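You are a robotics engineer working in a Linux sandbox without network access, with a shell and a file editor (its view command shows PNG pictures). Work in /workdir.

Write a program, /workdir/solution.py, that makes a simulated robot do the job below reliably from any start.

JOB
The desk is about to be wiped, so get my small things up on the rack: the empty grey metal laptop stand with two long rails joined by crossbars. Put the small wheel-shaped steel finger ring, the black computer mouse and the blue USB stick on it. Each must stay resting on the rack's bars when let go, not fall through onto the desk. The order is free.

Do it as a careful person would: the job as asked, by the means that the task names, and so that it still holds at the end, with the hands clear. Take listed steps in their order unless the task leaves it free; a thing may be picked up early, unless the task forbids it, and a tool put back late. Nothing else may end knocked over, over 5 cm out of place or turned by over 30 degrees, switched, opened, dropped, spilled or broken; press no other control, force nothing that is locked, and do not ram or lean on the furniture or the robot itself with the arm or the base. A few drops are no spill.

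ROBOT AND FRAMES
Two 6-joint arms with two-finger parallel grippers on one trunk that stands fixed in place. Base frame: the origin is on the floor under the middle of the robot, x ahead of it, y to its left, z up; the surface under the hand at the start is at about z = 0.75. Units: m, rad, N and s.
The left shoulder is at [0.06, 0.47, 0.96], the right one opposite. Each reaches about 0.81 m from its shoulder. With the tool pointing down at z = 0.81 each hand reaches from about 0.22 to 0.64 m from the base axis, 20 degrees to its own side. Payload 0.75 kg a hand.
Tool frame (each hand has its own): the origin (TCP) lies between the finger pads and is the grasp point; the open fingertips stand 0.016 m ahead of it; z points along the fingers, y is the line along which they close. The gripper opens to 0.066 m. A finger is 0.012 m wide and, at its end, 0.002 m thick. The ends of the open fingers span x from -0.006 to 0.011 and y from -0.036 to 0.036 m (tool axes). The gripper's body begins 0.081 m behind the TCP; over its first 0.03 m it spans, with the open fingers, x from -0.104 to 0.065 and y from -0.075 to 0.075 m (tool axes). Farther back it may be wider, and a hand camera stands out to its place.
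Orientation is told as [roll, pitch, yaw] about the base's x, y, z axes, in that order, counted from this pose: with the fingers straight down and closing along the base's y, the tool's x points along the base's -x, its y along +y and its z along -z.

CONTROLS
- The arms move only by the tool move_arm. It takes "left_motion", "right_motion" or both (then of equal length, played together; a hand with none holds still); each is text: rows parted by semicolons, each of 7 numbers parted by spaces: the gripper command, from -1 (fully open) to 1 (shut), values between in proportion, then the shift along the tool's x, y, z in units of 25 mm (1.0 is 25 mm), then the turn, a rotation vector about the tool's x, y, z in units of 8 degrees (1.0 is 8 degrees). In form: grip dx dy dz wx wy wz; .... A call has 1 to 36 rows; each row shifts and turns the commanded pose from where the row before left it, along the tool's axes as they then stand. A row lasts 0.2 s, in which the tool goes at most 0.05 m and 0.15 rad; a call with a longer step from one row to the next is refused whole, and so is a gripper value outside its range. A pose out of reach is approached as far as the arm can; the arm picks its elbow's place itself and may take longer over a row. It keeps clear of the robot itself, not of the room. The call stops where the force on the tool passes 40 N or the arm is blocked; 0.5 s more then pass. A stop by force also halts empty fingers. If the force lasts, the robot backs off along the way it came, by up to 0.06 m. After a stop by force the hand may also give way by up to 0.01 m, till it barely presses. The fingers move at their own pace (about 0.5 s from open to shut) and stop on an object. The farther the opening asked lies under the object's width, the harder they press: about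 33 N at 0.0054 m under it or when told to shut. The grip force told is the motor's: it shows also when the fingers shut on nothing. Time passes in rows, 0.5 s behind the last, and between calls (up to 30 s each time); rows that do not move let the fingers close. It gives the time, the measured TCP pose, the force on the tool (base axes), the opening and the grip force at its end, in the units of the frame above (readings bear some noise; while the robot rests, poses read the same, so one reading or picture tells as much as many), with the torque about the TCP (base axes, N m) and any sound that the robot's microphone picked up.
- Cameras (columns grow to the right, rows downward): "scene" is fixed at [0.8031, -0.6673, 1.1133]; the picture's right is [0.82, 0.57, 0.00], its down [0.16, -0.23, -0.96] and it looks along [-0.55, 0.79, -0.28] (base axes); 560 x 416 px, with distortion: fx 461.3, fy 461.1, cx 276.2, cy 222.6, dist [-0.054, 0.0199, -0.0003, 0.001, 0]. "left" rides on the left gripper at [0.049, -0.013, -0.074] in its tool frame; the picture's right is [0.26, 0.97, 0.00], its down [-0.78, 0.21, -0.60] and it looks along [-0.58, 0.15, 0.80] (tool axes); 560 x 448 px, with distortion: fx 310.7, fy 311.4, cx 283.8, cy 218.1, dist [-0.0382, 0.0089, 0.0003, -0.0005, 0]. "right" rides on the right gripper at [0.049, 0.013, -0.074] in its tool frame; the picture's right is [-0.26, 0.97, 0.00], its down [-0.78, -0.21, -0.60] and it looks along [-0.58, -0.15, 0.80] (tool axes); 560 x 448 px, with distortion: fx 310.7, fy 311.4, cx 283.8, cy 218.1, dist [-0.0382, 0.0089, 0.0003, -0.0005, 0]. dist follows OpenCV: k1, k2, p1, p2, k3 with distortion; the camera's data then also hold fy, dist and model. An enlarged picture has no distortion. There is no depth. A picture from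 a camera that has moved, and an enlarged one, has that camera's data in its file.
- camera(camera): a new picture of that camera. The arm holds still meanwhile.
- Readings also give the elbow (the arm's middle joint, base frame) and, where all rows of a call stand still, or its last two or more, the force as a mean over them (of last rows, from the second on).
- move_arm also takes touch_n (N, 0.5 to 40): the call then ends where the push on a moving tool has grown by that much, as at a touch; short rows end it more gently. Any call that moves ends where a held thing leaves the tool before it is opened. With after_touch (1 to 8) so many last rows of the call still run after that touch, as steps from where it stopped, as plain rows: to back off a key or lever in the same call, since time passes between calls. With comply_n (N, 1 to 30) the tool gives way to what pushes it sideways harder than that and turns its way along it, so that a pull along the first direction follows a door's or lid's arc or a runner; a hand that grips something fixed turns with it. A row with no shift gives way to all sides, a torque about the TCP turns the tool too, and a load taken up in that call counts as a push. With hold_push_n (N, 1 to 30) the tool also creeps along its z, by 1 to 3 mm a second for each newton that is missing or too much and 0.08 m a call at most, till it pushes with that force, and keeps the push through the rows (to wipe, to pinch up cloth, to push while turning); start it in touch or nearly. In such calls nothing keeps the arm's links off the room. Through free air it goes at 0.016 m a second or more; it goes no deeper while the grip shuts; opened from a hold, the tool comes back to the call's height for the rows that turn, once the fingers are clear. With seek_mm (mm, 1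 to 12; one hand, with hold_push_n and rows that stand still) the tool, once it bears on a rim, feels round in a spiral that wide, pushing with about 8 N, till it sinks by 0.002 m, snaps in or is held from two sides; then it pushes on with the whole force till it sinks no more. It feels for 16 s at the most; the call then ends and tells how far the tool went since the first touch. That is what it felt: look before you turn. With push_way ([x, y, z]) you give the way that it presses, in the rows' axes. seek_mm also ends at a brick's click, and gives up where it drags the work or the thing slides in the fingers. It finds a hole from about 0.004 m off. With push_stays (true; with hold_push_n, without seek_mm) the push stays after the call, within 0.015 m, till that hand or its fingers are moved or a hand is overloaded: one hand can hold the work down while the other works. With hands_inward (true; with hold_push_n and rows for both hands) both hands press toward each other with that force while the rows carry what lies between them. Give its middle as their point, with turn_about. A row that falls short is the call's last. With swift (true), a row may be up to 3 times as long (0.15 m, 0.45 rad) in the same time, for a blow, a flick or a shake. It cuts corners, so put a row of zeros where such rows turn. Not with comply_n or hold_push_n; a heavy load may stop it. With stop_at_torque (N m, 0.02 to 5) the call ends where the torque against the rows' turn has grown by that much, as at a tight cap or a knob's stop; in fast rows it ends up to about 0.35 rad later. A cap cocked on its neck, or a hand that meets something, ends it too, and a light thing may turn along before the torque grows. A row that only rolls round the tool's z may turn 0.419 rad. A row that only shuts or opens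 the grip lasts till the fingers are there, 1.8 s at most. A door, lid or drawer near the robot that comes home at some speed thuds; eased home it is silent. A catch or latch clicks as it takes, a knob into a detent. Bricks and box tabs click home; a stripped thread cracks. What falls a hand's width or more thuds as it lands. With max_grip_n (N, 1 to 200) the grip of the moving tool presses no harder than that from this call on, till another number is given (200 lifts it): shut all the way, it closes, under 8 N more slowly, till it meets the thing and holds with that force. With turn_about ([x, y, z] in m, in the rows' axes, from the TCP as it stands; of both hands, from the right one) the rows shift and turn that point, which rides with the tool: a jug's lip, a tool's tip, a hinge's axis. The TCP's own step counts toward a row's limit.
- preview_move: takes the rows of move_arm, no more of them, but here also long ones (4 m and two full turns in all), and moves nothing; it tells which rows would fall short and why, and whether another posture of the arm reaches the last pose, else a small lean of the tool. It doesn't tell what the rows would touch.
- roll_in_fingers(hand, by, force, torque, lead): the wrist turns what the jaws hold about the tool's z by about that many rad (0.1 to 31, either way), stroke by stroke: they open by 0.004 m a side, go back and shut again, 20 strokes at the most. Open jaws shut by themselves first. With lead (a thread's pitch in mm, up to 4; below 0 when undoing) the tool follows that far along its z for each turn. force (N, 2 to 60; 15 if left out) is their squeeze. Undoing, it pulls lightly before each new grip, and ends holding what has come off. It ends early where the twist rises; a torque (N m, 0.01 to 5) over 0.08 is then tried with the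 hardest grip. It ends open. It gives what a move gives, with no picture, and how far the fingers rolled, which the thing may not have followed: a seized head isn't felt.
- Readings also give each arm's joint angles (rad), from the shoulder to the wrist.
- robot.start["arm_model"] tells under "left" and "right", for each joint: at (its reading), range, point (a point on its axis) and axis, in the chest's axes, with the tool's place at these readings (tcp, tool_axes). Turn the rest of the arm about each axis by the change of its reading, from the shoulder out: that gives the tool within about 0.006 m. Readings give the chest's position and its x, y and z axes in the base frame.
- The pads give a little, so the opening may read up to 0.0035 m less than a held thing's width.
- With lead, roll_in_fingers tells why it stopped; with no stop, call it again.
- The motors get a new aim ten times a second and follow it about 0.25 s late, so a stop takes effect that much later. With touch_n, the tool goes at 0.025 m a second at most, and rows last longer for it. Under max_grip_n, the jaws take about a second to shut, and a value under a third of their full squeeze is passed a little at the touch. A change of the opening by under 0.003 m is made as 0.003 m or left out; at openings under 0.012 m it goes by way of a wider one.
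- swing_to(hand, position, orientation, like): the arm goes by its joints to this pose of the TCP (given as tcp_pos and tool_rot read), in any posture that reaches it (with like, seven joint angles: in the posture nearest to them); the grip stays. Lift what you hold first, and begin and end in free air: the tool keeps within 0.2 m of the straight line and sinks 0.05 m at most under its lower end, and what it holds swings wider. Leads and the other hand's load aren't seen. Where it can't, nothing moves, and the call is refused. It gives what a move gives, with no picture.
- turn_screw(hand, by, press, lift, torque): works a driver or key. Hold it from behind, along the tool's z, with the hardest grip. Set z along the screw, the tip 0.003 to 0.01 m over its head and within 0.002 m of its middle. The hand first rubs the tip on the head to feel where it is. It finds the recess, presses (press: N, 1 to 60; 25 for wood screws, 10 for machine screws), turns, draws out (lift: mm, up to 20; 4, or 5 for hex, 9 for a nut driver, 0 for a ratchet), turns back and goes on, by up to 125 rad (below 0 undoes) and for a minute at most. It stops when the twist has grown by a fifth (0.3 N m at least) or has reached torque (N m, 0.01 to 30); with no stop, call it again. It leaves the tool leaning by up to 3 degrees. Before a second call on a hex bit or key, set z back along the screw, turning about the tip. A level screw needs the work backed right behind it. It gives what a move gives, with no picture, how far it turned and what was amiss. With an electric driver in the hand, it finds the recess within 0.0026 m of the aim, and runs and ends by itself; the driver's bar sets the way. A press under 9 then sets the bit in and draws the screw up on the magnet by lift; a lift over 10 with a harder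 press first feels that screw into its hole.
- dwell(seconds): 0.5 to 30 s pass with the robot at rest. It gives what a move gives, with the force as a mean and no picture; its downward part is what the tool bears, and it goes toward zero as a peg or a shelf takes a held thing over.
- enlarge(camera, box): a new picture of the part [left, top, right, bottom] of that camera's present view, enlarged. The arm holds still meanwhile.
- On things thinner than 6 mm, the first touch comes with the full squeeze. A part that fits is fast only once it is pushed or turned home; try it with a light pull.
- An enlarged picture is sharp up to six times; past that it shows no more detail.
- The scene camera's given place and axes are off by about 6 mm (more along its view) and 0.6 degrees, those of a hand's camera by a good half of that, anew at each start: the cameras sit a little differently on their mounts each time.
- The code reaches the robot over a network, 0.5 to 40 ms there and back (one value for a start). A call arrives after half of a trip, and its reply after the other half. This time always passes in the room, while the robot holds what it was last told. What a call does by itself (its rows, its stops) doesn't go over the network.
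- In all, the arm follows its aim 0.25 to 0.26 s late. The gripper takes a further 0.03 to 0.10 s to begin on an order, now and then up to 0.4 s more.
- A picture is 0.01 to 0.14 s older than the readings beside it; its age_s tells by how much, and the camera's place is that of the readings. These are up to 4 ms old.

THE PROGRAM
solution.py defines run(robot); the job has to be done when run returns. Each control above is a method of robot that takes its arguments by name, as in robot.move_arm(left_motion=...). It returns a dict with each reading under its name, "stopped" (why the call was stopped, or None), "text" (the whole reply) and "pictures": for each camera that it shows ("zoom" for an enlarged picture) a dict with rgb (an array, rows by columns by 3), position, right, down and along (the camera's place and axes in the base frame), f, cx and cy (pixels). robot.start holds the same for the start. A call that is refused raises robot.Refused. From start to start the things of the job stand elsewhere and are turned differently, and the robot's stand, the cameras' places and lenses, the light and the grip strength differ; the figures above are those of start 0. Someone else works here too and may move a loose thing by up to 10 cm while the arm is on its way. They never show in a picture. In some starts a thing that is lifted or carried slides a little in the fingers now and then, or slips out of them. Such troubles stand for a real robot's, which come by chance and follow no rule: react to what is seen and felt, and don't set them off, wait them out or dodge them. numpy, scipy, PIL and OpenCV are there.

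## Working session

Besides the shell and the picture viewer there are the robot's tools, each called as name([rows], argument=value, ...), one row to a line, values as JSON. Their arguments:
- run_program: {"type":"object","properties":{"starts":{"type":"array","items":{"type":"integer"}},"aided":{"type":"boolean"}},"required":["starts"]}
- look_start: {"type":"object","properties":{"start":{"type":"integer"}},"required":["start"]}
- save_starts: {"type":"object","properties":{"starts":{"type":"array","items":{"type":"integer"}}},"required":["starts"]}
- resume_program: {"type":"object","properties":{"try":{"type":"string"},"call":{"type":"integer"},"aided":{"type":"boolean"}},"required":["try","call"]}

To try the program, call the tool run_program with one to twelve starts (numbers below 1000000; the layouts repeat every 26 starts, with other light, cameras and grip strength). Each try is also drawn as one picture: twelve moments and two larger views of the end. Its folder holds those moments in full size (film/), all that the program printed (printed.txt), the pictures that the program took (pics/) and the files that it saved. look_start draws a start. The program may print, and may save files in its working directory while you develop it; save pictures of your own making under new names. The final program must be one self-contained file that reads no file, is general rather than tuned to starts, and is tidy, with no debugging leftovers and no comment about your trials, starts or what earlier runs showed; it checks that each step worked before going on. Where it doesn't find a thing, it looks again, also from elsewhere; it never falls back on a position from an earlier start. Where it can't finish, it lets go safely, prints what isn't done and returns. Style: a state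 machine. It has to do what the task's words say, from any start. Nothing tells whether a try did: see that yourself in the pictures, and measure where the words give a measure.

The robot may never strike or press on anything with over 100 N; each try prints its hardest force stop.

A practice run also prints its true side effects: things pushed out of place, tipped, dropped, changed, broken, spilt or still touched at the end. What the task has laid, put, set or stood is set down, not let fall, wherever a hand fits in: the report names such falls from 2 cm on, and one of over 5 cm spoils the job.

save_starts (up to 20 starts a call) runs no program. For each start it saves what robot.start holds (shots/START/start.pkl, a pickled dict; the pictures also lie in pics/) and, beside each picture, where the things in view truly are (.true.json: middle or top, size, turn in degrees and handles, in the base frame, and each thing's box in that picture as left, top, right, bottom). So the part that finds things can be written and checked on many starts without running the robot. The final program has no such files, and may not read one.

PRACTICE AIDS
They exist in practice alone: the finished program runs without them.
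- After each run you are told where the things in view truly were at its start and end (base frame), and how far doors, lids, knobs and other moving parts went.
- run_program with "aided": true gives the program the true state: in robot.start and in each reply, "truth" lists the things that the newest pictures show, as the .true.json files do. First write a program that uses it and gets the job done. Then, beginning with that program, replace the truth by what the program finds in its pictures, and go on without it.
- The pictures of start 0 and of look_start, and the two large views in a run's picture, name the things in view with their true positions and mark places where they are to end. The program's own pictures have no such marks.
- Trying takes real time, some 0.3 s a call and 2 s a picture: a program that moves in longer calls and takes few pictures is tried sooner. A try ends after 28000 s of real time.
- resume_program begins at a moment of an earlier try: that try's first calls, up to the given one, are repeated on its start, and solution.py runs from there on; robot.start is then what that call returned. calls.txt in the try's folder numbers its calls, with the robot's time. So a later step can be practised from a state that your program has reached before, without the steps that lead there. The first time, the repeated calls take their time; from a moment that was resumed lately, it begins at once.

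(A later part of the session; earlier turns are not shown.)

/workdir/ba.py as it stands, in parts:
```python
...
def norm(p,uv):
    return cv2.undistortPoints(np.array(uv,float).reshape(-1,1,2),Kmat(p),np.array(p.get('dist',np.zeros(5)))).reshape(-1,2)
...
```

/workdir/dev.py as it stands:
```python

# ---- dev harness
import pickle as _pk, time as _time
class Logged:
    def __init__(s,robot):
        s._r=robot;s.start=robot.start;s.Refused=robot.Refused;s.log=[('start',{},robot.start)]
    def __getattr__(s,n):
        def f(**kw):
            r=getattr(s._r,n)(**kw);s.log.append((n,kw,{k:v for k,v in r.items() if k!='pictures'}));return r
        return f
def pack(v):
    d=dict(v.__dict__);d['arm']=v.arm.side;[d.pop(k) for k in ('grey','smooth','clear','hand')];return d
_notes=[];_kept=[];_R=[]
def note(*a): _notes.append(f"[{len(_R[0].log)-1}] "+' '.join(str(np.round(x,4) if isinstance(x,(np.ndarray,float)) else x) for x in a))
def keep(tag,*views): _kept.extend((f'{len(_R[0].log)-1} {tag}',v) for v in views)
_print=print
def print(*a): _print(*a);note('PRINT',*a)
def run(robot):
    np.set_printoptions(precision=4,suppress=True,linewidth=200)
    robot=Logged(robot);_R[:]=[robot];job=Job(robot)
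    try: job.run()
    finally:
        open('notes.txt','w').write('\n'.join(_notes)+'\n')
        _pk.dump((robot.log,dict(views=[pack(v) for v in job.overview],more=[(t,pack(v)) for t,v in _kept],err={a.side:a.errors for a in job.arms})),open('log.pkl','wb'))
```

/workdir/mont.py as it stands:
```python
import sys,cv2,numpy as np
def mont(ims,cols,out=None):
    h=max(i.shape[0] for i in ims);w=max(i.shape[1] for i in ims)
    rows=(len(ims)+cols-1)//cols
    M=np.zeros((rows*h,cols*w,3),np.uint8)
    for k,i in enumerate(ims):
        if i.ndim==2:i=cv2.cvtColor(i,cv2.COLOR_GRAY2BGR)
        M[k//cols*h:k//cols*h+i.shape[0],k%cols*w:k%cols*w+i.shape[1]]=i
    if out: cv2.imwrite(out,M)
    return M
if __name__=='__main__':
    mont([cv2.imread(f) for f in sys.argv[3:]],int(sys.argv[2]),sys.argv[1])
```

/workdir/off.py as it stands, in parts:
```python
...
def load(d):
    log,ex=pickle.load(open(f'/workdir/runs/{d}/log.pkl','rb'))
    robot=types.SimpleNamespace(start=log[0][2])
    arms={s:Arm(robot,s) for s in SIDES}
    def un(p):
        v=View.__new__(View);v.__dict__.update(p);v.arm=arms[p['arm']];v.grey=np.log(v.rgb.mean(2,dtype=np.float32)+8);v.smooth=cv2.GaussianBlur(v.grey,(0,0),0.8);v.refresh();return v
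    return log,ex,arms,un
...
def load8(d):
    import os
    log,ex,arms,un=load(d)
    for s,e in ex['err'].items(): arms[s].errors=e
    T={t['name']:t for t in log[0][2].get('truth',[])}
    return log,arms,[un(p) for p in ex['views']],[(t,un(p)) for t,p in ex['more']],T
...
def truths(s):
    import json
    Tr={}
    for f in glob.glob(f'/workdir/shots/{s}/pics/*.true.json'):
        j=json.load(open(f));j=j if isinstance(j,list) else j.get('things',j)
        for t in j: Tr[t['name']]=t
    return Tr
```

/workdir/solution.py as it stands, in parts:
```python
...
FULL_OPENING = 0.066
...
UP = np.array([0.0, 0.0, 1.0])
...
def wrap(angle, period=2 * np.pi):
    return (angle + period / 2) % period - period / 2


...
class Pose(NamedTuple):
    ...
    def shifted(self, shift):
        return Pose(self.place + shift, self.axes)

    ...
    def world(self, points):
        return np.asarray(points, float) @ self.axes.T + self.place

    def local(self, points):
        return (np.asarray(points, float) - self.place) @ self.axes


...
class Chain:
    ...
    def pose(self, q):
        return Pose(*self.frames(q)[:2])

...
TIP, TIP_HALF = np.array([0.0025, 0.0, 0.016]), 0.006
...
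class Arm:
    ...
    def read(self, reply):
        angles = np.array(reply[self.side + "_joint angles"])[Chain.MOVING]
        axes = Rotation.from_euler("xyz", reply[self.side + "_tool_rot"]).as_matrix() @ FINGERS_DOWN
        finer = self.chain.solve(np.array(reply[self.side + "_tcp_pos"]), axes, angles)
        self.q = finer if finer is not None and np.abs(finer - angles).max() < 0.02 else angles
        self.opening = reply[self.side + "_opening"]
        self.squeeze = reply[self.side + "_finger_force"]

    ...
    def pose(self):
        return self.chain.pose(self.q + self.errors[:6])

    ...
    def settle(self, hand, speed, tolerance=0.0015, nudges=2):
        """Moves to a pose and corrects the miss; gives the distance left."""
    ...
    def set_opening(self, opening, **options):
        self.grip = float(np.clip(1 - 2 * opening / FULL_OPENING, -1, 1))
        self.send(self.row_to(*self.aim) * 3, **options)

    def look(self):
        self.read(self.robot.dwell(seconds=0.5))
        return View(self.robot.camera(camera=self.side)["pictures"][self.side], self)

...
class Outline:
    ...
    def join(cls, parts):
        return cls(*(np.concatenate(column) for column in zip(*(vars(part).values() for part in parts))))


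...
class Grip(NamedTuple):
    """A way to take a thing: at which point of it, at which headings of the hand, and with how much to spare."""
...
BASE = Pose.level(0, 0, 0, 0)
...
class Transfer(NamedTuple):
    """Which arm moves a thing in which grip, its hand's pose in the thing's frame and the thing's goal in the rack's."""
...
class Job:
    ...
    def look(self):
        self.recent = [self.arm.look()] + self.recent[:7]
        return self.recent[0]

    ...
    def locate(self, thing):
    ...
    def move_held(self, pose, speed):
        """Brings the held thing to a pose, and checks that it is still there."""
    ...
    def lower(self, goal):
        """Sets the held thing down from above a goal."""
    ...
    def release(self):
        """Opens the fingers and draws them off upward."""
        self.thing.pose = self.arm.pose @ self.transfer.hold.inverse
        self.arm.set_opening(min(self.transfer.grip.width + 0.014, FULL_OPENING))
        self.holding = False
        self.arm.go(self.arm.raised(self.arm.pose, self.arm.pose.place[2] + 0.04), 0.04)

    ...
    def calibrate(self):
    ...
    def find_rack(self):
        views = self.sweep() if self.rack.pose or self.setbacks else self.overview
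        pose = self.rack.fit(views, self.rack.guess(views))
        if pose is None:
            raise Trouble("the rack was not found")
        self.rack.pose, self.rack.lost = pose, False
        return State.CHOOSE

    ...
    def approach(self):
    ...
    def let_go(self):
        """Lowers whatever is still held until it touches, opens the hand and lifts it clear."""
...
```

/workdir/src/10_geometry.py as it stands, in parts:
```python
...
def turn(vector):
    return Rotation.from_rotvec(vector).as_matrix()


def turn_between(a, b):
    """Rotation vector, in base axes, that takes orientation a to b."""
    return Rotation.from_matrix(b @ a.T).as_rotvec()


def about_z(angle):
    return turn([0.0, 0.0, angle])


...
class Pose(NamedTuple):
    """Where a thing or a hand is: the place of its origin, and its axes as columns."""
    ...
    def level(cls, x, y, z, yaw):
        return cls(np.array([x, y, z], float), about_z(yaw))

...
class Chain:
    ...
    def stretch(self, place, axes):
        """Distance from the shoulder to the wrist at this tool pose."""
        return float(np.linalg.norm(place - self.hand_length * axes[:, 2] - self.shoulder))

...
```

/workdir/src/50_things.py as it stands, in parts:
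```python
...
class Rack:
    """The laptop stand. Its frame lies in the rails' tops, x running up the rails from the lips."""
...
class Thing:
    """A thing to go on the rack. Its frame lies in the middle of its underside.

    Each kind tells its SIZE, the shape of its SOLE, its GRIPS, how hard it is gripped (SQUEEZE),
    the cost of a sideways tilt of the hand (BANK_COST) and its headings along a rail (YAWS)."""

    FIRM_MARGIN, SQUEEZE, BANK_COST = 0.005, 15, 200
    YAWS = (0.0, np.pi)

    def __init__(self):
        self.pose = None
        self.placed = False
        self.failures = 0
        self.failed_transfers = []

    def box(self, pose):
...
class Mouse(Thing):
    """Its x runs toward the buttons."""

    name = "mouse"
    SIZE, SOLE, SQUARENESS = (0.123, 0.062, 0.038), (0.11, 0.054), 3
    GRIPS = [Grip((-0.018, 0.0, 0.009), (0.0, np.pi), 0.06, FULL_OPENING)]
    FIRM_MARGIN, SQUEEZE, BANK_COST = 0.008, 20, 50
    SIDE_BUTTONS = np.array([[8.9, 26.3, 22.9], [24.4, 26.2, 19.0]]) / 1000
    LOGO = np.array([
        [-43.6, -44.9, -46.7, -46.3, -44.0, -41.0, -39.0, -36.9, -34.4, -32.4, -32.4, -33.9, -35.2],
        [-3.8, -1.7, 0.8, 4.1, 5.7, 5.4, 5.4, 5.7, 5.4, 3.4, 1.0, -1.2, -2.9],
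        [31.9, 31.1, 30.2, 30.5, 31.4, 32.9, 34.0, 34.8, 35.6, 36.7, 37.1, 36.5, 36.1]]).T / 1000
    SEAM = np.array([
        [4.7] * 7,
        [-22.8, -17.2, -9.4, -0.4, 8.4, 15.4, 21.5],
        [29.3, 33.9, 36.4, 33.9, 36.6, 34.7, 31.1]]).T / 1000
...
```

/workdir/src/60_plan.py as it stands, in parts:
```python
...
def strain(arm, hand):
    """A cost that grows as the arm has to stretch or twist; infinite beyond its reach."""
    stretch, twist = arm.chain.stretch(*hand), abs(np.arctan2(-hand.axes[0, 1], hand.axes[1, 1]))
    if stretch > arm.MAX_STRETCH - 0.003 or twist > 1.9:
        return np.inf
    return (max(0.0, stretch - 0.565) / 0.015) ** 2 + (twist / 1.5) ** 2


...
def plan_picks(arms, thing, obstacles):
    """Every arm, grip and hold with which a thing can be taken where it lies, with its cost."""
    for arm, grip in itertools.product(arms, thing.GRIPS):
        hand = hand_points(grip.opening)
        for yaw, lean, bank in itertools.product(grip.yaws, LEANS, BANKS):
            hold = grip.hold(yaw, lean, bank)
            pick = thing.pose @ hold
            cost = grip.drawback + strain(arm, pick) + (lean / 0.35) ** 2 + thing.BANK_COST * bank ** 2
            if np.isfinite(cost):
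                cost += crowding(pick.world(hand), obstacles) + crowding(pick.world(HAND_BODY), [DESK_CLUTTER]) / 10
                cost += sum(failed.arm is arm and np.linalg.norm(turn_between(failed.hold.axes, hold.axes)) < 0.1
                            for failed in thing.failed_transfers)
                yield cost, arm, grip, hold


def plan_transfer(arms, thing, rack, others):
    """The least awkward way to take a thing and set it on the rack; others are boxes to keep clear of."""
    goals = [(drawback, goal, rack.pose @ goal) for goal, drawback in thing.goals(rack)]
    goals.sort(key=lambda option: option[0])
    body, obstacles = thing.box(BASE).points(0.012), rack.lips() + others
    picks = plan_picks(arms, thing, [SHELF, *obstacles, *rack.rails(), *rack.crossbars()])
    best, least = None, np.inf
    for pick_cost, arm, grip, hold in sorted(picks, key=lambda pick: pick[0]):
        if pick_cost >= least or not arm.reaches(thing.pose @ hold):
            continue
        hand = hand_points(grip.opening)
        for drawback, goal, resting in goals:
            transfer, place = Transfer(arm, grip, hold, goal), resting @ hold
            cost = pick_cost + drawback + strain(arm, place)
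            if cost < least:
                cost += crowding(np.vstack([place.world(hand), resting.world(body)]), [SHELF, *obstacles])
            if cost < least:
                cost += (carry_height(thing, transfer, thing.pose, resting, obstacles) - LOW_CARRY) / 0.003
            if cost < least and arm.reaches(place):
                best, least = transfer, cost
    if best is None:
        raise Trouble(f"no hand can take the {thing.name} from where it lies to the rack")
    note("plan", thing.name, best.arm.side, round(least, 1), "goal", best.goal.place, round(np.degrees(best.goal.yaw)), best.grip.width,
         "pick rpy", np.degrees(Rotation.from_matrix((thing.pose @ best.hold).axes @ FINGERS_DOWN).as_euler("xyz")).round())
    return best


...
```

```bash
cd /workdir; python - <<'EOF'
import pickle,numpy as np
X,Y,Z,L=pickle.load(open('/workdir/vox.pkl','rb'))
print([ (l.dtype,l.min(),l.max()) for l in L])
occ=L[0]
if occ.dtype!=bool: 
    print(np.percentile(occ,[10,50,90]))
np.set_printoptions(linewidth=200)
for occ in L[:1]:
  occ=occ>0.5 if occ.dtype!=bool else occ
  print('x   ',*[f'{z:11d}' for z in range(2,26,3)])
  for x in range(-45,30,5):
    i=np.argmin(abs(X-x/1000));row=[]
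    for z in range(2,26,3):
        k=np.argmin(abs(Z-z/1000));ys=Y[occ[i,:,k]]*1000
        row.append(f'{ys.min():5.1f}/{ys.max():4.1f} ' if len(ys) else '     -     ')
    print(f'{x:4d}',*row)
EOF
python - <<'EOF'
import pickle
s=pickle.load(open('/workdir/shots/9/start.pkl','rb'))
print(s['arm_model']['left'])
EOF
```

```text
[(dtype('float32'), np.float32(9.9929646e-05), np.float32(0.9989835)), (dtype('float32'), np.float32(0.0018956801), np.float32(0.999941)), (dtype('float32'), np.float32(0.0), np.float32(0.9999997))]
[0.03081923 0.07410349 0.17496557]
x              2           5           8          11          14          17          20          23
 -45      -           -           -           -           -           -           -           -     
 -40      -           -           -           -           -           -           -           -     
 -35      -           -           -           -           -           -           -           -     
 -30      -           -           -           -           -           -           -           -     
 -25      -           -           -           -           -           -           -           -     
 -20      -           -           -           -           -           -           -           -     
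 -15      -           -           -           -           -           -           -           -     
 -10      -           -           -           -           -           -           -           -     
  -5      -           -           -           -           -           -           -           -     
   0      -           -           -           -           -           -           -           -     
   5      -           -           -           -           -           -           -           -     
  10      -           -           -           -           -           -           -           -     
  15      -           -           -           -           -           -           -           -     
  20      -           -           -           -           -           -           -           -     
  25      -           -           -           -           -           -           -           -     
{'at': [0.92153, 0.37263, 0.0, 1.28404, -0.00052, 1.49837, 0.91909], 'range': [[-3.05433, 3.05433], [-1.81514, 1.22173], [0.0, 0.0], [0.03491, 3.10669], [-3.05433, 3.05433], [-1.8326, 2.19911], [-3.05433, 3.05433]], 'point': [[0.06, 0.47, -0.048], [0.06, 0.47, 0.0], [0.06, 0.47, 0.0], [0.1596, 0.3388, 0.2577], [0.2801, 0.1801, 0.2406], [0.3403, 0.1008, 0.232], [0.3395, 0.1019, 0.1272]], 'axis': [[0.0, 0.0, -1.0], [0.7965, 0.6047, 0.0], [0.0, 0.0, 0.0], [0.7965, 0.6047, 0.0], [-0.6024, 0.7935, 0.0859], [0.7965, 0.6046, 0.0004], [0.0078, -0.011, 0.9999]], 'slides': [False, False, False, False, False, False, False], 'tcp': [0.3388, 0.103, 0.0322], 'tool_axes': [[-1.0, 0.0016, 0.007], [0.0016, 0.9999, 0.011], [-0.007, 0.011, -0.9999]]}
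```

```bash
cd /workdir; cat > exp3.py <<'EOF'

def run(robot):
    np.set_printoptions(precision=4,suppress=True,linewidth=200)
    robot=Logged(robot);_R[:]=[robot];job=Job(robot)
    try:
        job.calibrate();job.find_rack()
        m=job.thing=job.things[0];arm=job.arms[0]
        home=None
        for x,up,bank,skew in TRIALS:
            try:
                job.locate(m)
                home=home or m.pose
                grip=Grip((x/1000,0,0.009),(0,),0.06,FULL_OPENING)
                base=np.pi*(abs(wrap(m.pose.yaw))>1.5)
                hold=grip.hold(base+np.radians(skew),np.radians(LEAN),np.radians(bank)).shifted(up/1000*UP)
                job.transfer=Transfer(arm,grip,hold,BASE)
                job.approach()
                pick=m.pose@hold
                arm.settle(pick.shifted(0.01*UP),0.03,nudges=1)
                miss=arm.settle(pick,0.02)
                arm.set_opening(0.0,max_grip_n=m.SQUEEZE);arm.read(robot.dwell(seconds=0.7))
                o=arm.opening
                tips=m.pose.local(arm.pose.world([TIP+[0,s*o/2,0] for s in(-1,1)]))*1000;tips=tips[np.argsort(tips[:,1])]
                def tr():
                    v=arm.look();t=[t for t in robot.log[-1][2].get('truth',[]) if t['name']=='computer mouse']
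                    return (v.hand.local(t[0]['centre'])*1000,t[0]['tilt'],t[0]['yaw']) if t else (np.zeros(3),-1,0)
                a=tr();job.holding=True
                res=''
                try:
                    job.move_held(m.pose.shifted(0.018*UP),0.05)
                    job.move_held(home.shifted(0.018*UP+[-0.05,0,0]),0.1)
                    job.move_held(home.shifted(0.018*UP),0.1)
                    b=tr();res=f'held open {arm.opening} drift {(b[0]-a[0]).round()} tilt {a[1]}->{b[1]}'
                    job.lower(home);job.release()
                except Trouble as e:
                    res='LOST';job.holding=False;job.let_go()
                print(x,up,bank,skew,'miss',round(miss*1000,1),'open',o,'tips',tips[:,[0,2]].round().tolist(),'yaw',round(np.degrees(wrap(np.radians(a[2]+90)-m.pose.yaw))),res)
            except Trouble as e:
                print(x,up,bank,skew,'trouble',e);job.holding=False;job.let_go()
    finally:
        open('notes.txt','w').write('\n'.join(_notes)+'\n')
LEAN=30
TRIALS=[(x,0,0,0) for x in (-18,-30,-8,2,12,22,32)]+[(-18,0,0,s) for s in (-12,12,-20,20)]+[(-5,0,0,s) for s in (-12,12)]+[(-18,0,b,0) for b in (-5,5,-10,10)]+[(-18,u,0,0) for u in (4,7,10)]+[(-5,u,0,0) for u in (4,7)]
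EOF
cat src/[1-8]*.py dev.py exp3.py > solution.py; python -c "import solution"
```

```text
(no output)
```

run_program(starts=[45], aided=true)

```text
start 45: the program ran to its end; ended at 1081 s after 963 calls; force stops 0; side effects: none; picture: runs/017_start45/film.png
truly, at the start (base frame, m): steel finger ring middle [0.381, 0.279, 0.754], turned -171.0 degrees; laptop stand middle [0.339, 0.064, 0.766], turned -86.0 degrees; computer mouse middle [0.532, 0.284, 0.772], turned 83.0 degrees; usb stick middle [0.273, -0.157, 0.754], turned 74.0 degrees; function key middle [0.56, 0.432, 0.778], slid to -0.0 (shut 0.0, open 0.004); second control key middle [0.56, 0.413, 0.778], slid to -0.0 (shut 0.0, open 0.004); second alt key middle [0.56, 0.451, 0.778], slid to -0.0 (shut 0.0, open 0.004); back-arrow key middle [0.56, 0.394, 0.778], slid to -0.0 (shut 0.0, open 0.004); grey felt coaster middle [0.48, -0.12, 0.752], turned -90.0 degrees; wooden wrist rest middle [0.494, 0.5, 0.762], turned -90.0 degrees; down-arrow key middle [0.56, 0.375, 0.778], slid to -0.0 (shut 0.0, open 0.004); slash key middle [0.579, 0.428, 0.78], slid to -0.0 (shut 0.0, open 0.004); full-stop key middle [0.579, 0.447, 0.78], slid to -0.0 (shut 0.0, open 0.004); second shift key middle [0.579, 0.401, 0.78], slid to -0.0 (shut 0.0, open 0.004); forward-arrow key middle [0.56, 0.353, 0.778], slid to -0.0 (shut 0.0, open 0.004); second mouse button middle [0.501, 0.302, 0.775], slid to -0.0 (shut 0.0, open 0.001)
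truly, at the end (base frame, m): steel finger ring middle [0.381, 0.279, 0.754], turned -171.0 degrees; laptop stand middle [0.339, 0.064, 0.766], turned -86.0 degrees; computer mouse middle [0.533, 0.284, 0.772], turned 83.0 degrees; usb stick middle [0.273, -0.157, 0.754], turned 74.0 degrees; mouse back button middle [0.521, 0.261, 0.774], slid to -0.0 (shut 0.0, open 0.001); mouse wheel middle [0.503, 0.287, 0.775], turned to -0.0 degrees (shut 0.0, open 360.0); second mouse button middle [0.503, 0.302, 0.775], slid to -0.0 (shut 0.0, open 0.001); main mouse button middle [0.499, 0.274, 0.775], slid to -0.0 (shut 0.0, open 0.001); mouse forward button middle [0.505, 0.263, 0.77], slid to -0.0 (shut 0.0, open 0.001); forward-arrow key middle [0.56, 0.353, 0.778], slid to -0.0 (shut 0.0, open 0.004); page-down key middle [0.579, 0.353, 0.78], slid to -0.0 (shut 0.0, open 0.004); page-up key middle [0.598, 0.353, 0.781], slid to -0.0 (shut 0.0, open 0.004); down-arrow key middle [0.56, 0.375, 0.778], slid to -0.0 (shut 0.0, open 0.004); up-arrow key middle [0.579, 0.375, 0.78], slid to -0.0 (shut 0.0, open 0.004); delete key middle [0.617, 0.353, 0.783], slid to -0.0 (shut 0.0, open 0.004); back-arrow key middle [0.56, 0.394, 0.778], slid to -0.0 (shut 0.0, open 0.004)
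truly, parts that move: function key slides from 0 (shut) to 4 (open) mm: -0 at the start, -0 to -0 on the way, -0 at the end; second control key slides from 0 (shut) to 4 (open) mm: -0 at the start, -0 to -0 on the way, -0 at the end; second alt key slides from 0 (shut) to 4 (open) mm: -0 at the start, -0 to -0 on the way, -0 at the end; back-arrow key slides from 0 (shut) to 4 (open) mm: -0 at the start, -0 to -0 on the way, -0 at the end; down-arrow key slides from 0 (shut) to 4 (open) mm: -0 at the start, -0 to -0 on the way, -0 at the end; slash key slides from 0 (shut) to 4 (open) mm: -0 at the start, -0 to -0 on the way, -0 at the end; full-stop key slides from 0 (shut) to 4 (open) mm: -0 at the start, -0 to -0 on the way, -0 at the end; second shift key slides from 0 (shut) to 4 (open) mm: -0 at the start, -0 to -0 on the way, -0 at the end
-18 0 0 0 miss 1.3 open 0.0601 tips [[-22.0, 7.0], [-22.0, 6.0]] yaw 2 held open 0.06 drift [ 0.  1. -0.] tilt 1->2
-30 0 0 0 miss 1.2 open 0.0607 tips [[-32.0, 6.0], [-32.0, 5.0]] yaw 0 held open 0.0607 drift [0. 0. 0.] tilt 0->3
-8 0 0 0 miss 1.7 open 0.059 tips [[-10.0, 5.0], [-10.0, 4.0]] yaw 2 held open 0.059 drift [0. 0. 0.] tilt 0->2
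2 0 0 0 miss 1.1 open 0.0574 tips [[-0.0, 6.0], [-0.0, 6.0]] yaw 1 held open 0.0569 drift [0. 1. 1.] tilt 0->2
12 0 0 0 miss 1.4 open 0.0566 tips [[8.0, 6.0], [8.0, 6.0]] yaw 0 held open 0.0566 drift [-0. -0. -0.] tilt 0->1
22 0 0 0 miss 1.4 open 0.055 tips [[17.0, 6.0], [17.0, 6.0]] yaw -1 held open 0.0504 drift [ 4.  1. 13.] tilt 0->9
32 0 0 0 miss 1.6 open 0.0538 tips [[30.0, 4.0], [30.0, 4.0]] yaw -1 held open 0.0478 drift [ 1.  1. 11.] tilt 0->2
-18 0 0 -12 miss 0.8 open 0.0617 tips [[-27.0, 6.0], [-14.0, 6.0]] yaw 0 held open 0.0606 drift [5. 0. 3.] tilt 0->15
-18 0 0 12 miss 1.1 open 0.0622 tips [[-14.0, 5.0], [-26.0, 5.0]] yaw -7 held open 0.0598 drift [ 6. -0.  4.] tilt 0->15
-18 0 0 -20 miss 0.9 open 0.0616 tips [[-32.0, 6.0], [-11.0, 6.0]] yaw 0 held open 0.0607 drift [7. 1. 2.] tilt 0->15
-18 0 0 20 miss 1.5 open 0.0625 tips [[-10.0, 5.0], [-31.0, 5.0]] yaw -13 held open 0.06 drift [ 8. -1.  4.] tilt 1->15
-5 0 0 -12 miss 1.4 open 0.0584 tips [[-14.0, 5.0], [-2.0, 6.0]] yaw 7 held open 0.0582 drift [-0. -1. -0.] tilt 0->2
-5 0 0 12 miss 0.9 open 0.0584 tips [[-2.0, 6.0], [-14.0, 7.0]] yaw 0 held open 0.058 drift [-1.  1.  0.] tilt 1->3
-18 0 -5 0 miss 1.3 open 0.0598 tips [[-18.0, 5.0], [-18.0, 10.0]] yaw 0 LOST
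-18 0 5 0 miss 0.3 open 0.0596 tips [[-18.0, 11.0], [-18.0, 5.0]] yaw 14 held open 0.0596 drift [ 0.  0. -0.] tilt 0->2
-18 0 -10 0 miss 0.9 open 0.0581 tips [[-17.0, 6.0], [-17.0, 16.0]] yaw 1 LOST
-18 0 10 0 miss 0.7 open 0.0586 tips [[-17.0, 16.0], [-17.0, 5.0]] yaw 2 held open 0.0575 drift [ 0. -1.  2.] tilt 1->4
-18 4 0 0 miss 1.2 open 0.0592 tips [[-22.0, 10.0], [-21.0, 10.0]] yaw 1 LOST
-18 7 0 0 miss 0.5 open 0.0587 tips [[-22.0, 12.0], [-22.0, 13.0]] yaw 3 held open 0.0586 drift [-0.  0.  1.] tilt 0->1
-18 10 0 0 miss 1.1 open 0.057 tips [[-19.0, 15.0], [-19.0, 15.0]] yaw 1 LOST
-5 4 0 0 miss 0.4 open 0.0574 tips [[-7.0, 9.0], [-7.0, 9.0]] yaw 0 held open 0.0572 drift [-0.  0. -0.] tilt 0->2
-5 7 0 0 miss 1.0 open 0.0575 tips [[-6.0, 11.0], [-6.0, 11.0]] yaw 0 held open 0.0575 drift [ 0.  0. -0.] tilt 0->2
```

```bash
cd /workdir; python - <<'EOF'
s=open('exp3.py').read()
s=s.replace("""                    return (v.hand.local""","""                    for u in robot.log[-1][2].get('truth',[]):
                        if 'mouse' in u['name'] and 'button' in u['name']: note(u); btn.append((u['name'],str({k:w for k,w in u.items() if k not in ('name','centre','box','size','yaw','tilt')})))
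                    return (v.hand.local""")
s=s.replace("a=tr();job.holding=True","btn=[];a=tr();job.holding=True")
s=s.replace("""res=f'held open {arm.opening} drift {(b[0]-a[0]).round()} tilt {a[1]}->{b[1]}'""","""res=f'held {arm.opening*1000:.1f} d{np.linalg.norm(b[0]-a[0]):.0f} t{b[1]}'""")
s=s.replace("""print(x,up,bank,skew,'miss',round(miss*1000,1),'open',o,'tips',tips[:,[0,2]].round().tolist(),'yaw',round(np.degrees(wrap(np.radians(a[2]+90)-m.pose.yaw))),res)""","""print(x,up,bank,f'{o*1000:.1f}',tips[:,0].mean().round(),*tips[:,2].round().astype(int),res)""")
s=s[:s.index('TRIALS=[')]+"TRIALS=[(x,u,b,0) for x in (-12,-6,0,6) for u,b in ((0,0),(4,0),(8,0),(11,0),(0,-5),(0,-10),(0,10))]\n"
s=s.replace("""        home=None""","""        home=None
        sgn=-1 if abs(wrap(m.pose.yaw))<1.5 else 1""")
open('exp3.py','w').write(s)
EOF
cat src/[1-8]*.py dev.py exp3.py > solution.py; python -c "import solution"
```

```text
(no output)
```

run_program(starts=[45,25], aided=true)

```text
start 45: the program ran to its end; ended at 1275 s after 1160 calls; force stops 0; side effects: none; picture: runs/018_start45/film.png
truly, at the start (base frame, m): steel finger ring middle [0.381, 0.279, 0.754], turned -171.0 degrees; laptop stand middle [0.339, 0.064, 0.766], turned -86.0 degrees; computer mouse middle [0.532, 0.284, 0.772], turned 83.0 degrees; usb stick middle [0.273, -0.157, 0.754], turned 74.0 degrees; function key middle [0.56, 0.432, 0.778], slid to -0.0 (shut 0.0, open 0.004); second control key middle [0.56, 0.413, 0.778], slid to -0.0 (shut 0.0, open 0.004); second alt key middle [0.56, 0.451, 0.778], slid to -0.0 (shut 0.0, open 0.004); back-arrow key middle [0.56, 0.394, 0.778], slid to -0.0 (shut 0.0, open 0.004); grey felt coaster middle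 [0.48, -0.12, 0.752], turned -90.0 degrees; wooden wrist rest middle [0.494, 0.5, 0.762], turned -90.0 degrees; down-arrow key middle [0.56, 0.375, 0.778], slid to -0.0 (shut 0.0, open 0.004); slash key middle [0.579, 0.428, 0.78], slid to -0.0 (shut 0.0, open 0.004); full-stop key middle [0.579, 0.447, 0.78], slid to -0.0 (shut 0.0, open 0.004); second shift key middle [0.579, 0.401, 0.78], slid to -0.0 (shut 0.0, open 0.004); forward-arrow key middle [0.56, 0.353, 0.778], slid to -0.0 (shut 0.0, open 0.004); second mouse button middle [0.501, 0.302, 0.775], slid to -0.0 (shut 0.0, open 0.001)
truly, at the end (base frame, m): steel finger ring middle [0.381, 0.279, 0.754], turned -171.0 degrees; laptop stand middle [0.339, 0.064, 0.766], turned -86.0 degrees; computer mouse middle [0.536, 0.286, 0.772], turned 80.0 degrees; usb stick middle [0.273, -0.157, 0.754], turned 74.0 degrees; mouse wheel middle [0.506, 0.291, 0.775], turned to 11.5 degrees (shut 0.0, open 360.0); main mouse button middle [0.501, 0.278, 0.775], slid to -0.0 (shut 0.0, open 0.001); mouse back button middle [0.522, 0.264, 0.774], slid to -0.0 (shut 0.0, open 0.001); mouse forward button middle [0.506, 0.267, 0.77], slid to -0.0 (shut 0.0, open 0.001); second mouse button middle [0.506, 0.306, 0.775], slid to -0.0 (shut 0.0, open 0.001); forward-arrow key middle [0.56, 0.353, 0.778], slid to -0.0 (shut 0.0, open 0.004); page-down key middle [0.579, 0.353, 0.78], slid to -0.0 (shut 0.0, open 0.004); down-arrow key middle [0.56, 0.375, 0.778], slid to -0.0 (shut 0.0, open 0.004); page-up key middle [0.598, 0.353, 0.781], slid to -0.0 (shut 0.0, open 0.004); up-arrow key middle [0.579, 0.375, 0.78], slid to -0.0 (shut 0.0, open 0.004); back-arrow key middle [0.56, 0.394, 0.778], slid to -0.0 (shut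 0.0, open 0.004); delete key middle [0.617, 0.353, 0.783], slid to -0.0 (shut 0.0, open 0.004)
truly, parts that move: function key slides from 0 (shut) to 4 (open) mm: -0 at the start, -0 to -0 on the way, -0 at the end; second control key slides from 0 (shut) to 4 (open) mm: -0 at the start, -0 to -0 on the way, -0 at the end; second alt key slides from 0 (shut) to 4 (open) mm: -0 at the start, -0 to -0 on the way, -0 at the end; back-arrow key slides from 0 (shut) to 4 (open) mm: -0 at the start, -0 to -0 on the way, -0 at the end; down-arrow key slides from 0 (shut) to 4 (open) mm: -0 at the start, -0 to -0 on the way, -0 at the end; slash key slides from 0 (shut) to 4 (open) mm: -0 at the start, -0 to -0 on the way, -0 at the end; full-stop key slides from 0 (shut) to 4 (open) mm: -0 at the start, -0 to -0 on the way, -0 at the end; second shift key slides from 0 (shut) to 4 (open) mm: -0 at the start, -0 to -0 on the way, -0 at the end
-12 0 0 59.3 -14.0 5 5 held 59.3 d1 t2
-12 4 0 57.8 -14.0 10 9 held 57.8 d1 t2
-12 8 0 57.4 -14.0 12 12 held 57.4 d1 t2
-12 11 0 55.9 -13.0 15 14 LOST
-12 0 -5 59.0 -13.0 6 11 held 57.8 d4 t6
-12 0 -10 57.4 -11.0 6 15 held 50.4 d12 t14
-12 0 10 57.4 -12.0 17 6 held 56.6 d1 t3
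-6 0 0 58.7 -10.0 5 5 held 58.6 d0 t2
-6 4 0 57.4 -8.0 10 10 held 57.4 d1 t1
-6 8 0 55.4 -11.0 14 14 held 50.4 d10 t6
-6 11 0 53.6 -9.0 17 17 held 50.4 d6 t6
-6 0 -5 57.8 -6.0 6 11 held 56.6 d3 t5
-6 0 -10 56.4 -6.0 7 17 held 51.6 d8 t12
-6 0 10 56.6 -6.0 17 7 LOST
0 0 0 57.8 -1.0 5 5 held 57.7 d1 t1
0 4 0 56.6 -2.0 9 8 held 56.5 d1 t1
0 8 0 54.2 -3.0 14 14 held 51.5 d5 t2
0 11 0 53.5 -2.0 16 16 held 51.4 d4 t2
0 0 -5 56.0 -0.0 6 11 held 51.5 d7 t7
0 0 -10 56.2 -0.0 7 17 held 51.6 d6 t12
0 0 10 56.3 -1.0 16 6 held 51.4 d8 t8
6 0 0 56.9 5.0 5 5 held 56.8 d1 t2
6 4 0 55.4 4.0 10 10 held 51.4 d8 t2
6 8 0 53.8 4.0 13 13 held 51.5 d3 t2
6 11 0 52.7 4.0 16 16 held 51.5 d3 t1
6 0 -5 55.8 6.0 5 10 held 51.4 d9 t7
6 0 -10 0 trouble the mouse is not where it was
6 0 10 55.8 8.0 15 6 held 51.4 d7 t9

start 25: the program ran to its end; ended at 1197 s after 1110 calls; force stops 0; side effects: none; picture: runs/018_start25/film.png
truly, at the start (base frame, m): steel finger ring middle [0.345, 0.377, 0.754], turned -115.0 degrees; laptop stand middle [0.359, 0.071, 0.766], turned -100.0 degrees; computer mouse middle [0.631, 0.249, 0.772], turned -73.0 degrees; usb stick middle [0.31, -0.136, 0.754], turned 131.0 degrees; grey felt coaster middle [0.48, -0.12, 0.752], turned -90.0 degrees; earbud case lid middle [0.548, 0.126, 0.774], turned to -0.0 degrees (shut 0.0, open 105.0); down-arrow key middle [0.56, 0.375, 0.778], slid to -0.0 (shut 0.0, open 0.004); back-arrow key middle [0.56, 0.394, 0.778], slid to -0.0 (shut 0.0, open 0.004); forward-arrow key middle [0.56, 0.353, 0.778], slid to -0.0 (shut 0.0, open 0.004); second control key middle [0.56, 0.413, 0.778], slid to -0.0 (shut 0.0, open 0.004); wooden wrist rest middle [0.494, 0.5, 0.762], turned -90.0 degrees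; earbud case middle [0.548, 0.126, 0.761], turned -85.0 degrees; function key middle [0.56, 0.432, 0.778], slid to -0.0 (shut 0.0, open 0.004); second alt key middle [0.56, 0.451, 0.778], slid to -0.0 (shut 0.0, open 0.004); up-arrow key middle [0.579, 0.375, 0.78], slid to -0.0 (shut 0.0, open 0.004); second shift key middle [0.579, 0.401, 0.78], slid to -0.0 (shut 0.0, open 0.004)
truly, at the end (base frame, m): steel finger ring middle [0.345, 0.377, 0.754], turned -115.0 degrees; laptop stand middle [0.359, 0.071, 0.766], turned -100.0 degrees; computer mouse middle [0.631, 0.251, 0.772], turned -75.0 degrees; usb stick middle [0.31, -0.136, 0.754], turned 131.0 degrees; mouse back button middle [0.634, 0.276, 0.774], slid to -0.0 (shut 0.0, open 0.001); mouse wheel middle [0.661, 0.259, 0.775], turned to -0.0 degrees (shut 0.0, open 360.0); second mouse button middle [0.666, 0.246, 0.775], slid to -0.0 (shut 0.0, open 0.001); main mouse button middle [0.659, 0.274, 0.775], slid to -0.0 (shut 0.0, open 0.001); mouse forward button middle [0.65, 0.281, 0.77], slid to -0.0 (shut 0.0, open 0.001); green twist tie middle [0.71, 0.241, 0.755], turned -90.0 degrees; insert key middle [0.636, 0.353, 0.784], slid to -0.0 (shut 0.0, open 0.004); delete key middle [0.617, 0.353, 0.783], slid to -0.0 (shut 0.0, open 0.004); keyboard volume knob middle [0.659, 0.352, 0.783], turned to 135.0 degrees (shut 0.0, open 270.0); page-up key middle [0.598, 0.353, 0.781], slid to -0.0 (shut 0.0, open 0.004); page-down key middle [0.579, 0.353, 0.78], slid to -0.0 (shut 0.0, open 0.004); forward-arrow key middle [0.56, 0.353, 0.778], slid to -0.0 (shut 0.0, open 0.004)
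truly, parts that move: earbud case lid turns from 0 (shut) to 105 (open) degrees: -0 at the start, -0 to -0 on the way, -0 at the end; down-arrow key slides from 0 (shut) to 4 (open) mm: -0 at the start, -0 to -0 on the way, -0 at the end; back-arrow key slides from 0 (shut) to 4 (open) mm: -0 at the start, -0 to -0 on the way, -0 at the end; forward-arrow key slides from 0 (shut) to 4 (open) mm: -0 at the start, -0 to -0 on the way, -0 at the end; second control key slides from 0 (shut) to 4 (open) mm: -0 at the start, -0 to -0 on the way, -0 at the end; function key slides from 0 (shut) to 4 (open) mm: -0 at the start, -0 to -0 on the way, -0 at the end; second alt key slides from 0 (shut) to 4 (open) mm: -0 at the start, -0 to -0 on the way, -0 at the end; up-arrow key slides from 0 (shut) to 4 (open) mm: -0 at the start, -0 to -0 on the way, -0 at the end
-12 0 0 60.9 -10.0 4 3 held 60.9 d1 t0
-12 4 0 59.2 -10.0 9 10 held 59.2 d1 t1
-12 8 0 57.5 -8.0 14 15 LOST
-12 11 0 55.4 -7.0 18 18 LOST
-12 0 -5 59.5 -11.0 10 5 held 59.5 d1 t0
-12 0 -10 59.5 -13.0 16 6 held 59.5 d1 t1
-12 0 10 59.8 -13.0 6 17 LOST
-6 0 0 59.5 -4.0 5 5 held 59.5 d1 t0
-6 4 0 58.1 -3.0 11 11 held 58.1 d1 t1
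-6 8 0 56.8 -4.0 14 15 LOST
-6 11 0 56.4 -4.0 15 15 LOST
-6 0 -5 58.5 -5.0 11 6 held 58.5 d1 t0
-6 0 -10 58.8 -8.0 17 6 held 58.8 d0 t0
-6 0 10 59.8 -8.0 5 15 LOST
0 0 0 59.2 1.0 4 4 held 59.2 d1 t0
0 4 0 57.8 3.0 9 9 held 57.8 d0 t0
0 8 0 55.8 4.0 13 14 LOST
0 11 0 54.7 3.0 16 16 held 50.7 d7 t5
0 0 -5 58.1 1.0 9 4 held 58.1 d0 t1
0 0 -10 58.5 -1.0 15 5 held 58.5 d1 t1
0 0 10 58.5 -1.0 5 15 LOST
6 0 0 57.8 8.0 6 6 held 57.8 d0 t1
6 4 0 56.8 9.0 9 9 held 56.8 d1 t0
6 8 0 57.1 6.0 10 10 held 57.1 d1 t0
6 11 0 53.0 9.0 17 17 held 52.0 d2 t1
6 0 -5 57.8 6.0 9 5 held 57.8 d0 t1
6 0 -10 57.1 6.0 17 7 held 57.1 d0 t1
6 0 10 56.8 5.0 7 17 held 52.4 d8 t9
```

```bash
cd /workdir; cat > t.py <<'EOF'
from off import *
log,arms,views,more,T=load8('016_start35')
a=arms['left'];print(a.chain.hand_length)
for name,m in (('L9 est',Pose.level(0.6487,0.1285,0.7525,np.radians(178))),('L9 true',Pose.level(0.657,0.129,0.753,np.radians(178))),('L21',Pose.level(0.706,0.185,0.753,np.radians(-6))),('L7',Pose.level(0.681,0.149,0.753,np.radians(17)))):
  print(name)
  base=np.pi*(abs(m.yaw)>1.5)
  for x in (-12,-6,0):
    for skew,bank in ((0,0),(-6,0),(-12,0),(-18,0),(0,-5),(0,-10)):
      g=Grip((x/1000,0,0.009),(0,),0.06,0.066)
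      print(x,skew,bank,[round(a.chain.stretch(*(m@g.hold(base+np.radians(skew),np.radians(l),np.radians(bank)))),3) for l in (25,30,35,40,45)])
EOF
python t.py
```

```text
0.19981801720637726
L9 est
-12 0 0 [0.615, 0.601, 0.588, 0.576, 0.566]
-12 -6 0 [0.611, 0.596, 0.582, 0.569, 0.558]
-12 -12 0 [0.608, 0.592, 0.577, 0.564, 0.552]
-12 -18 0 [0.606, 0.589, 0.574, 0.56, 0.547]
-12 0 -5 [0.606, 0.591, 0.578, 0.566, 0.556]
-12 0 -10 [0.596, 0.582, 0.568, 0.556, 0.546]
-6 0 0 [0.61, 0.596, 0.583, 0.571, 0.561]
-6 -6 0 [0.606, 0.591, 0.577, 0.564, 0.553]
-6 -12 0 [0.603, 0.587, 0.572, 0.559, 0.546]
-6 -18 0 [0.6, 0.584, 0.569, 0.555, 0.542]
-6 0 -5 [0.6, 0.586, 0.573, 0.561, 0.551]
-6 0 -10 [0.591, 0.576, 0.563, 0.551, 0.541]
0 0 0 [0.605, 0.591, 0.578, 0.566, 0.556]
0 -6 0 [0.601, 0.586, 0.572, 0.559, 0.548]
0 -12 0 [0.597, 0.582, 0.567, 0.554, 0.541]
0 -18 0 [0.595, 0.579, 0.564, 0.55, 0.537]
0 0 -5 [0.595, 0.581, 0.568, 0.556, 0.546]
0 0 -10 [0.585, 0.571, 0.558, 0.546, 0.536]
L9 true
-12 0 0 [0.622, 0.608, 0.595, 0.583, 0.572]
-12 -6 0 [0.618, 0.603, 0.589, 0.576, 0.564]
-12 -12 0 [0.615, 0.599, 0.584, 0.57, 0.558]
-12 -18 0 [0.612, 0.596, 0.581, 0.567, 0.554]
-12 0 -5 [0.612, 0.598, 0.585, 0.573, 0.562]
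-12 0 -10 [0.603, 0.588, 0.575, 0.563, 0.552]
-6 0 0 [0.617, 0.603, 0.59, 0.578, 0.567]
-6 -6 0 [0.613, 0.598, 0.584, 0.571, 0.559]
-6 -12 0 [0.609, 0.594, 0.579, 0.565, 0.553]
-6 -18 0 [0.607, 0.591, 0.576, 0.562, 0.549]
-6 0 -5 [0.607, 0.593, 0.58, 0.568, 0.557]
-6 0 -10 [0.597, 0.583, 0.57, 0.558, 0.547]
0 0 0 [0.612, 0.598, 0.585, 0.573, 0.562]
0 -6 0 [0.608, 0.593, 0.579, 0.566, 0.554]
0 -12 0 [0.604, 0.589, 0.574, 0.56, 0.548]
0 -18 0 [0.602, 0.586, 0.57, 0.556, 0.544]
0 0 -5 [0.602, 0.588, 0.575, 0.563, 0.552]
0 0 -10 [0.592, 0.578, 0.565, 0.553, 0.542]
L21
-12 0 0 [0.613, 0.597, 0.583, 0.569, 0.557]
-12 -6 0 [0.61, 0.594, 0.579, 0.565, 0.552]
-12 -12 0 [0.608, 0.592, 0.576, 0.562, 0.549]
-12 -18 0 [0.608, 0.591, 0.576, 0.561, 0.548]
-12 0 -5 [0.605, 0.59, 0.575, 0.562, 0.549]
-12 0 -10 [0.599, 0.583, 0.568, 0.554, 0.542]
-6 0 0 [0.618, 0.603, 0.588, 0.575, 0.563]
-6 -6 0 [0.615, 0.599, 0.584, 0.57, 0.558]
-6 -12 0 [0.614, 0.597, 0.582, 0.568, 0.555]
-6 -18 0 [0.613, 0.597, 0.581, 0.567, 0.554]
-6 0 -5 [0.611, 0.595, 0.581, 0.567, 0.555]
-6 0 -10 [0.604, 0.588, 0.574, 0.56, 0.547]
0 0 0 [0.624, 0.608, 0.594, 0.58, 0.568]
0 -6 0 [0.621, 0.605, 0.59, 0.576, 0.563]
0 -12 0 [0.62, 0.603, 0.588, 0.573, 0.56]
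0 -18 0 [0.619, 0.603, 0.587, 0.572, 0.559]
0 0 -5 [0.617, 0.601, 0.586, 0.573, 0.56]
0 0 -10 [0.61, 0.594, 0.579, 0.565, 0.553]
L7
-12 0 0 [0.632, 0.622, 0.612, 0.604, 0.597]
-12 -6 0 [0.625, 0.614, 0.603, 0.593, 0.584]
-12 -12 0 [0.619, 0.606, 0.594, 0.583, 0.574]
-12 -18 0 [0.614, 0.6, 0.587, 0.575, 0.564]
-12 0 -5 [0.618, 0.608, 0.599, 0.591, 0.584]
-12 0 -10 [0.604, 0.594, 0.585, 0.577, 0.571]
-6 0 0 [0.636, 0.625, 0.616, 0.607, 0.6]
-6 -6 0 [0.629, 0.617, 0.606, 0.597, 0.588]
-6 -12 0 [0.623, 0.61, 0.598, 0.587, 0.577]
-6 -18 0 [0.618, 0.604, 0.591, 0.579, 0.568]
-6 0 -5 [0.622, 0.612, 0.602, 0.594, 0.587]
-6 0 -10 [0.608, 0.598, 0.589, 0.581, 0.574]
0 0 0 [0.64, 0.629, 0.62, 0.611, 0.604]
0 -6 0 [0.633, 0.621, 0.61, 0.6, 0.592]
0 -12 0 [0.627, 0.614, 0.602, 0.591, 0.581]
0 -18 0 [0.622, 0.608, 0.595, 0.582, 0.572]
0 0 -5 [0.626, 0.615, 0.606, 0.598, 0.591]
0 0 -10 [0.612, 0.602, 0.592, 0.585, 0.578]
```

```bash
cd /workdir; python - <<'EOF'
import re
p='src/50_things.py';s=open(p).read()
s=s.replace("""    Each kind tells its SIZE, the shape of its SOLE, its GRIPS, how hard it is gripped (SQUEEZE),
    the cost of a sideways tilt of the hand (BANK_COST) and its headings along a rail (YAWS).\"\"\"

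    FIRM_MARGIN, SQUEEZE, BANK_COST = 0.005, 15, 200
""","""    Each kind tells its SIZE, the shape of its SOLE, its GRIPS, how hard it is gripped (SQUEEZE), its headings
    along a rail (YAWS), and the cost of a tilt that raises the finger on its right or left side (BANK_COSTS).\"\"\"

    FIRM_MARGIN, SQUEEZE, BANK_COSTS = 0.005, 15, (200, 200)
""")
s=s.replace("""    \"\"\"Its x runs toward the buttons.\"\"\"
""","""    \"\"\"Its x runs toward the buttons. Its left flank slopes in early, so the fingertip there has to be low.\"\"\"
""")
s=s.replace("""    GRIPS = [Grip((-0.018, 0.0, 0.009), (0.0, np.pi), 0.06, FULL_OPENING)]
    FIRM_MARGIN, SQUEEZE, BANK_COST = 0.008, 20, 50
""","""    GRIPS = [Grip((x, 0.0, 0.009), (skew, np.pi + skew), width, FULL_OPENING, drawback)
             for x, skew, width, drawback in [
                 (-0.011, 0.0, 0.0595, 0.0), (-0.005, 0.0, 0.0585, 1.0), (-0.018, 0.0, 0.06, 1.5),
                 (0.002, 0.0, 0.0575, 3.0), (-0.03, 0.0, 0.0605, 7.0),
                 (-0.005, -0.1, 0.0585, 3.0), (-0.005, 0.1, 0.0585, 3.0),
                 (-0.005, -0.21, 0.0585, 6.0), (-0.005, 0.21, 0.0585, 6.0)]]
    FIRM_MARGIN, SQUEEZE, BANK_COSTS = 0.008, 20, (50, 3000)
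""")
open(p,'w').write(s)
p='src/60_plan.py';s=open(p).read()
s=s.replace("""            cost = grip.drawback + strain(arm, pick) + (lean / 0.35) ** 2 + thing.BANK_COST * bank ** 2
""","""            bank_cost = thing.BANK_COSTS[int(hold.axes[1, 1] * hold.axes[2, 1] > 0)]
            cost = grip.drawback + strain(arm, pick) + (lean / 0.35) ** 2 + bank_cost * bank ** 2
""")
s=s.replace("""                cost += sum(failed.arm is arm and np.linalg.norm(turn_between(failed.hold.axes, hold.axes)) < 0.1
                            for failed in thing.failed_transfers)
""","""                cost += 2 * sum(failed.arm is arm and failed.grip == grip for failed in thing.failed_transfers) ** 2
""")
s=s.replace("""best.grip.width,""","""best.grip.point[0], round(np.degrees(best.grip.yaws[0])),""")
open(p,'w').write(s)
EOF
cat > t.py <<'EOF'
from off import *
log,arms,views,more,T=load8('016_start35')
arms=list(arms.values())
for a in arms: a.errors=np.zeros(12)
for s in range(26):
    T=truths(s);m=Mouse();r=Rack()
    t=T['computer mouse'];m.pose=Pose.level(*t['centre'][:2],0.753,np.radians(t['yaw']+90))
    t=T['laptop stand'];r.pose=Pose(np.array([*t['centre'][:2],0.767]),about_z(np.radians(t['yaw']+90))@turn([0,-0.06,0]))
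    t0=time.time();print(s,end=' ')
    try: plan_transfer(arms,m,r,[])
    except Trouble as e: print(e)
print(time.time()-t0)
EOF
python t.py
```

```text
0 plan mouse left 1.6 goal [ 0.037   0.     -0.0024] 0 -0.011 0 pick rpy [ -5. -15.  18.]
1 plan mouse left 2.5 goal [ 0.037   0.     -0.0024] 0 -0.011 0 pick rpy [ -6. -25.  19.]
2 plan mouse left 2.4 goal [ 0.037   0.     -0.0024] 180 -0.011 0 pick rpy [  0. -25.   2.]
3 plan mouse left 1.6 goal [ 0.037   0.     -0.0024] 0 -0.011 0 pick rpy [ -5. -15.  18.]
4 plan mouse left 2.9 goal [ 0.037   0.     -0.0024] 0 -0.011 0 pick rpy [ -6. -25.  19.]
5 plan mouse left 1.6 goal [ 0.037   0.     -0.0024] 0 -0.011 0 pick rpy [ -5. -15.  18.]
6 plan mouse left 0.9 goal [ 0.037   0.     -0.0024] 180 -0.011 0 pick rpy [  0. -15.  -1.]
7 plan mouse left 7.5 goal [ 0.037   0.     -0.0024] 0 -0.011 0 pick rpy [-12. -34.  24.]
8 plan mouse left 2.4 goal [ 0.037   0.     -0.0024] 0 -0.011 0 pick rpy [ -6. -25.  19.]
9 plan mouse left 10.9 goal [0.037 0.06  0.   ] 169 -0.005 -6 pick rpy [  0. -35.  -8.]
10 plan mouse left 1.6 goal [ 0.037   0.     -0.0024] 0 -0.011 0 pick rpy [ -5. -15.  18.]
11 plan mouse left 5.7 goal [ 0.037   0.     -0.0024] 0 -0.011 0 pick rpy [-12. -29.  23.]
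12 plan mouse left 1.6 goal [ 0.037   0.     -0.0024] 0 -0.011 0 pick rpy [ -5. -15.  18.]
13 plan mouse left 5.7 goal [ 0.037   0.     -0.0024] 0 -0.011 0 pick rpy [-12. -29.  23.]
14 plan mouse left 5.7 goal [ 0.037   0.     -0.0024] 0 -0.011 0 pick rpy [-12. -29.  23.]
15 plan mouse left 5.7 goal [ 0.037   0.     -0.0024] 0 -0.011 0 pick rpy [-12. -29.  23.]
16 plan mouse left 2.4 goal [ 0.037   0.     -0.0024] 0 -0.011 0 pick rpy [ -6. -25.  19.]
17 plan mouse left 1.6 goal [ 0.037   0.     -0.0024] 0 -0.011 0 pick rpy [ -5. -15.  18.]
18 plan mouse left 2.4 goal [ 0.037   0.     -0.0024] 0 -0.011 0 pick rpy [ -6. -25.  19.]
19 plan mouse left 0.3 goal [ 0.037   0.     -0.0024] 180 -0.011 0 pick rpy [ 0.  0. -7.]
20 plan mouse left 4.2 goal [ 0.037   0.     -0.0024] 0 -0.011 0 pick rpy [-12. -29.  23.]
21 plan mouse left 5.0 goal [ 0.037   0.015  -0.0024] 0 -0.011 0 pick rpy [ -6. -35.  -3.]
22 plan mouse left 4.2 goal [ 0.037   0.     -0.0024] 0 -0.011 0 pick rpy [-12. -29.  23.]
23 plan mouse left 4.2 goal [ 0.037   0.     -0.0024] 0 -0.011 0 pick rpy [-12. -29.  23.]
24 plan mouse left 0.9 goal [ 0.037   0.     -0.0024] 180 -0.011 0 pick rpy [  0. -15.  -3.]
25 plan mouse left 0.9 goal [ 0.037   0.     -0.0024] 0 -0.011 0 pick rpy [  0. -15.  17.]
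0.24380064010620117
```

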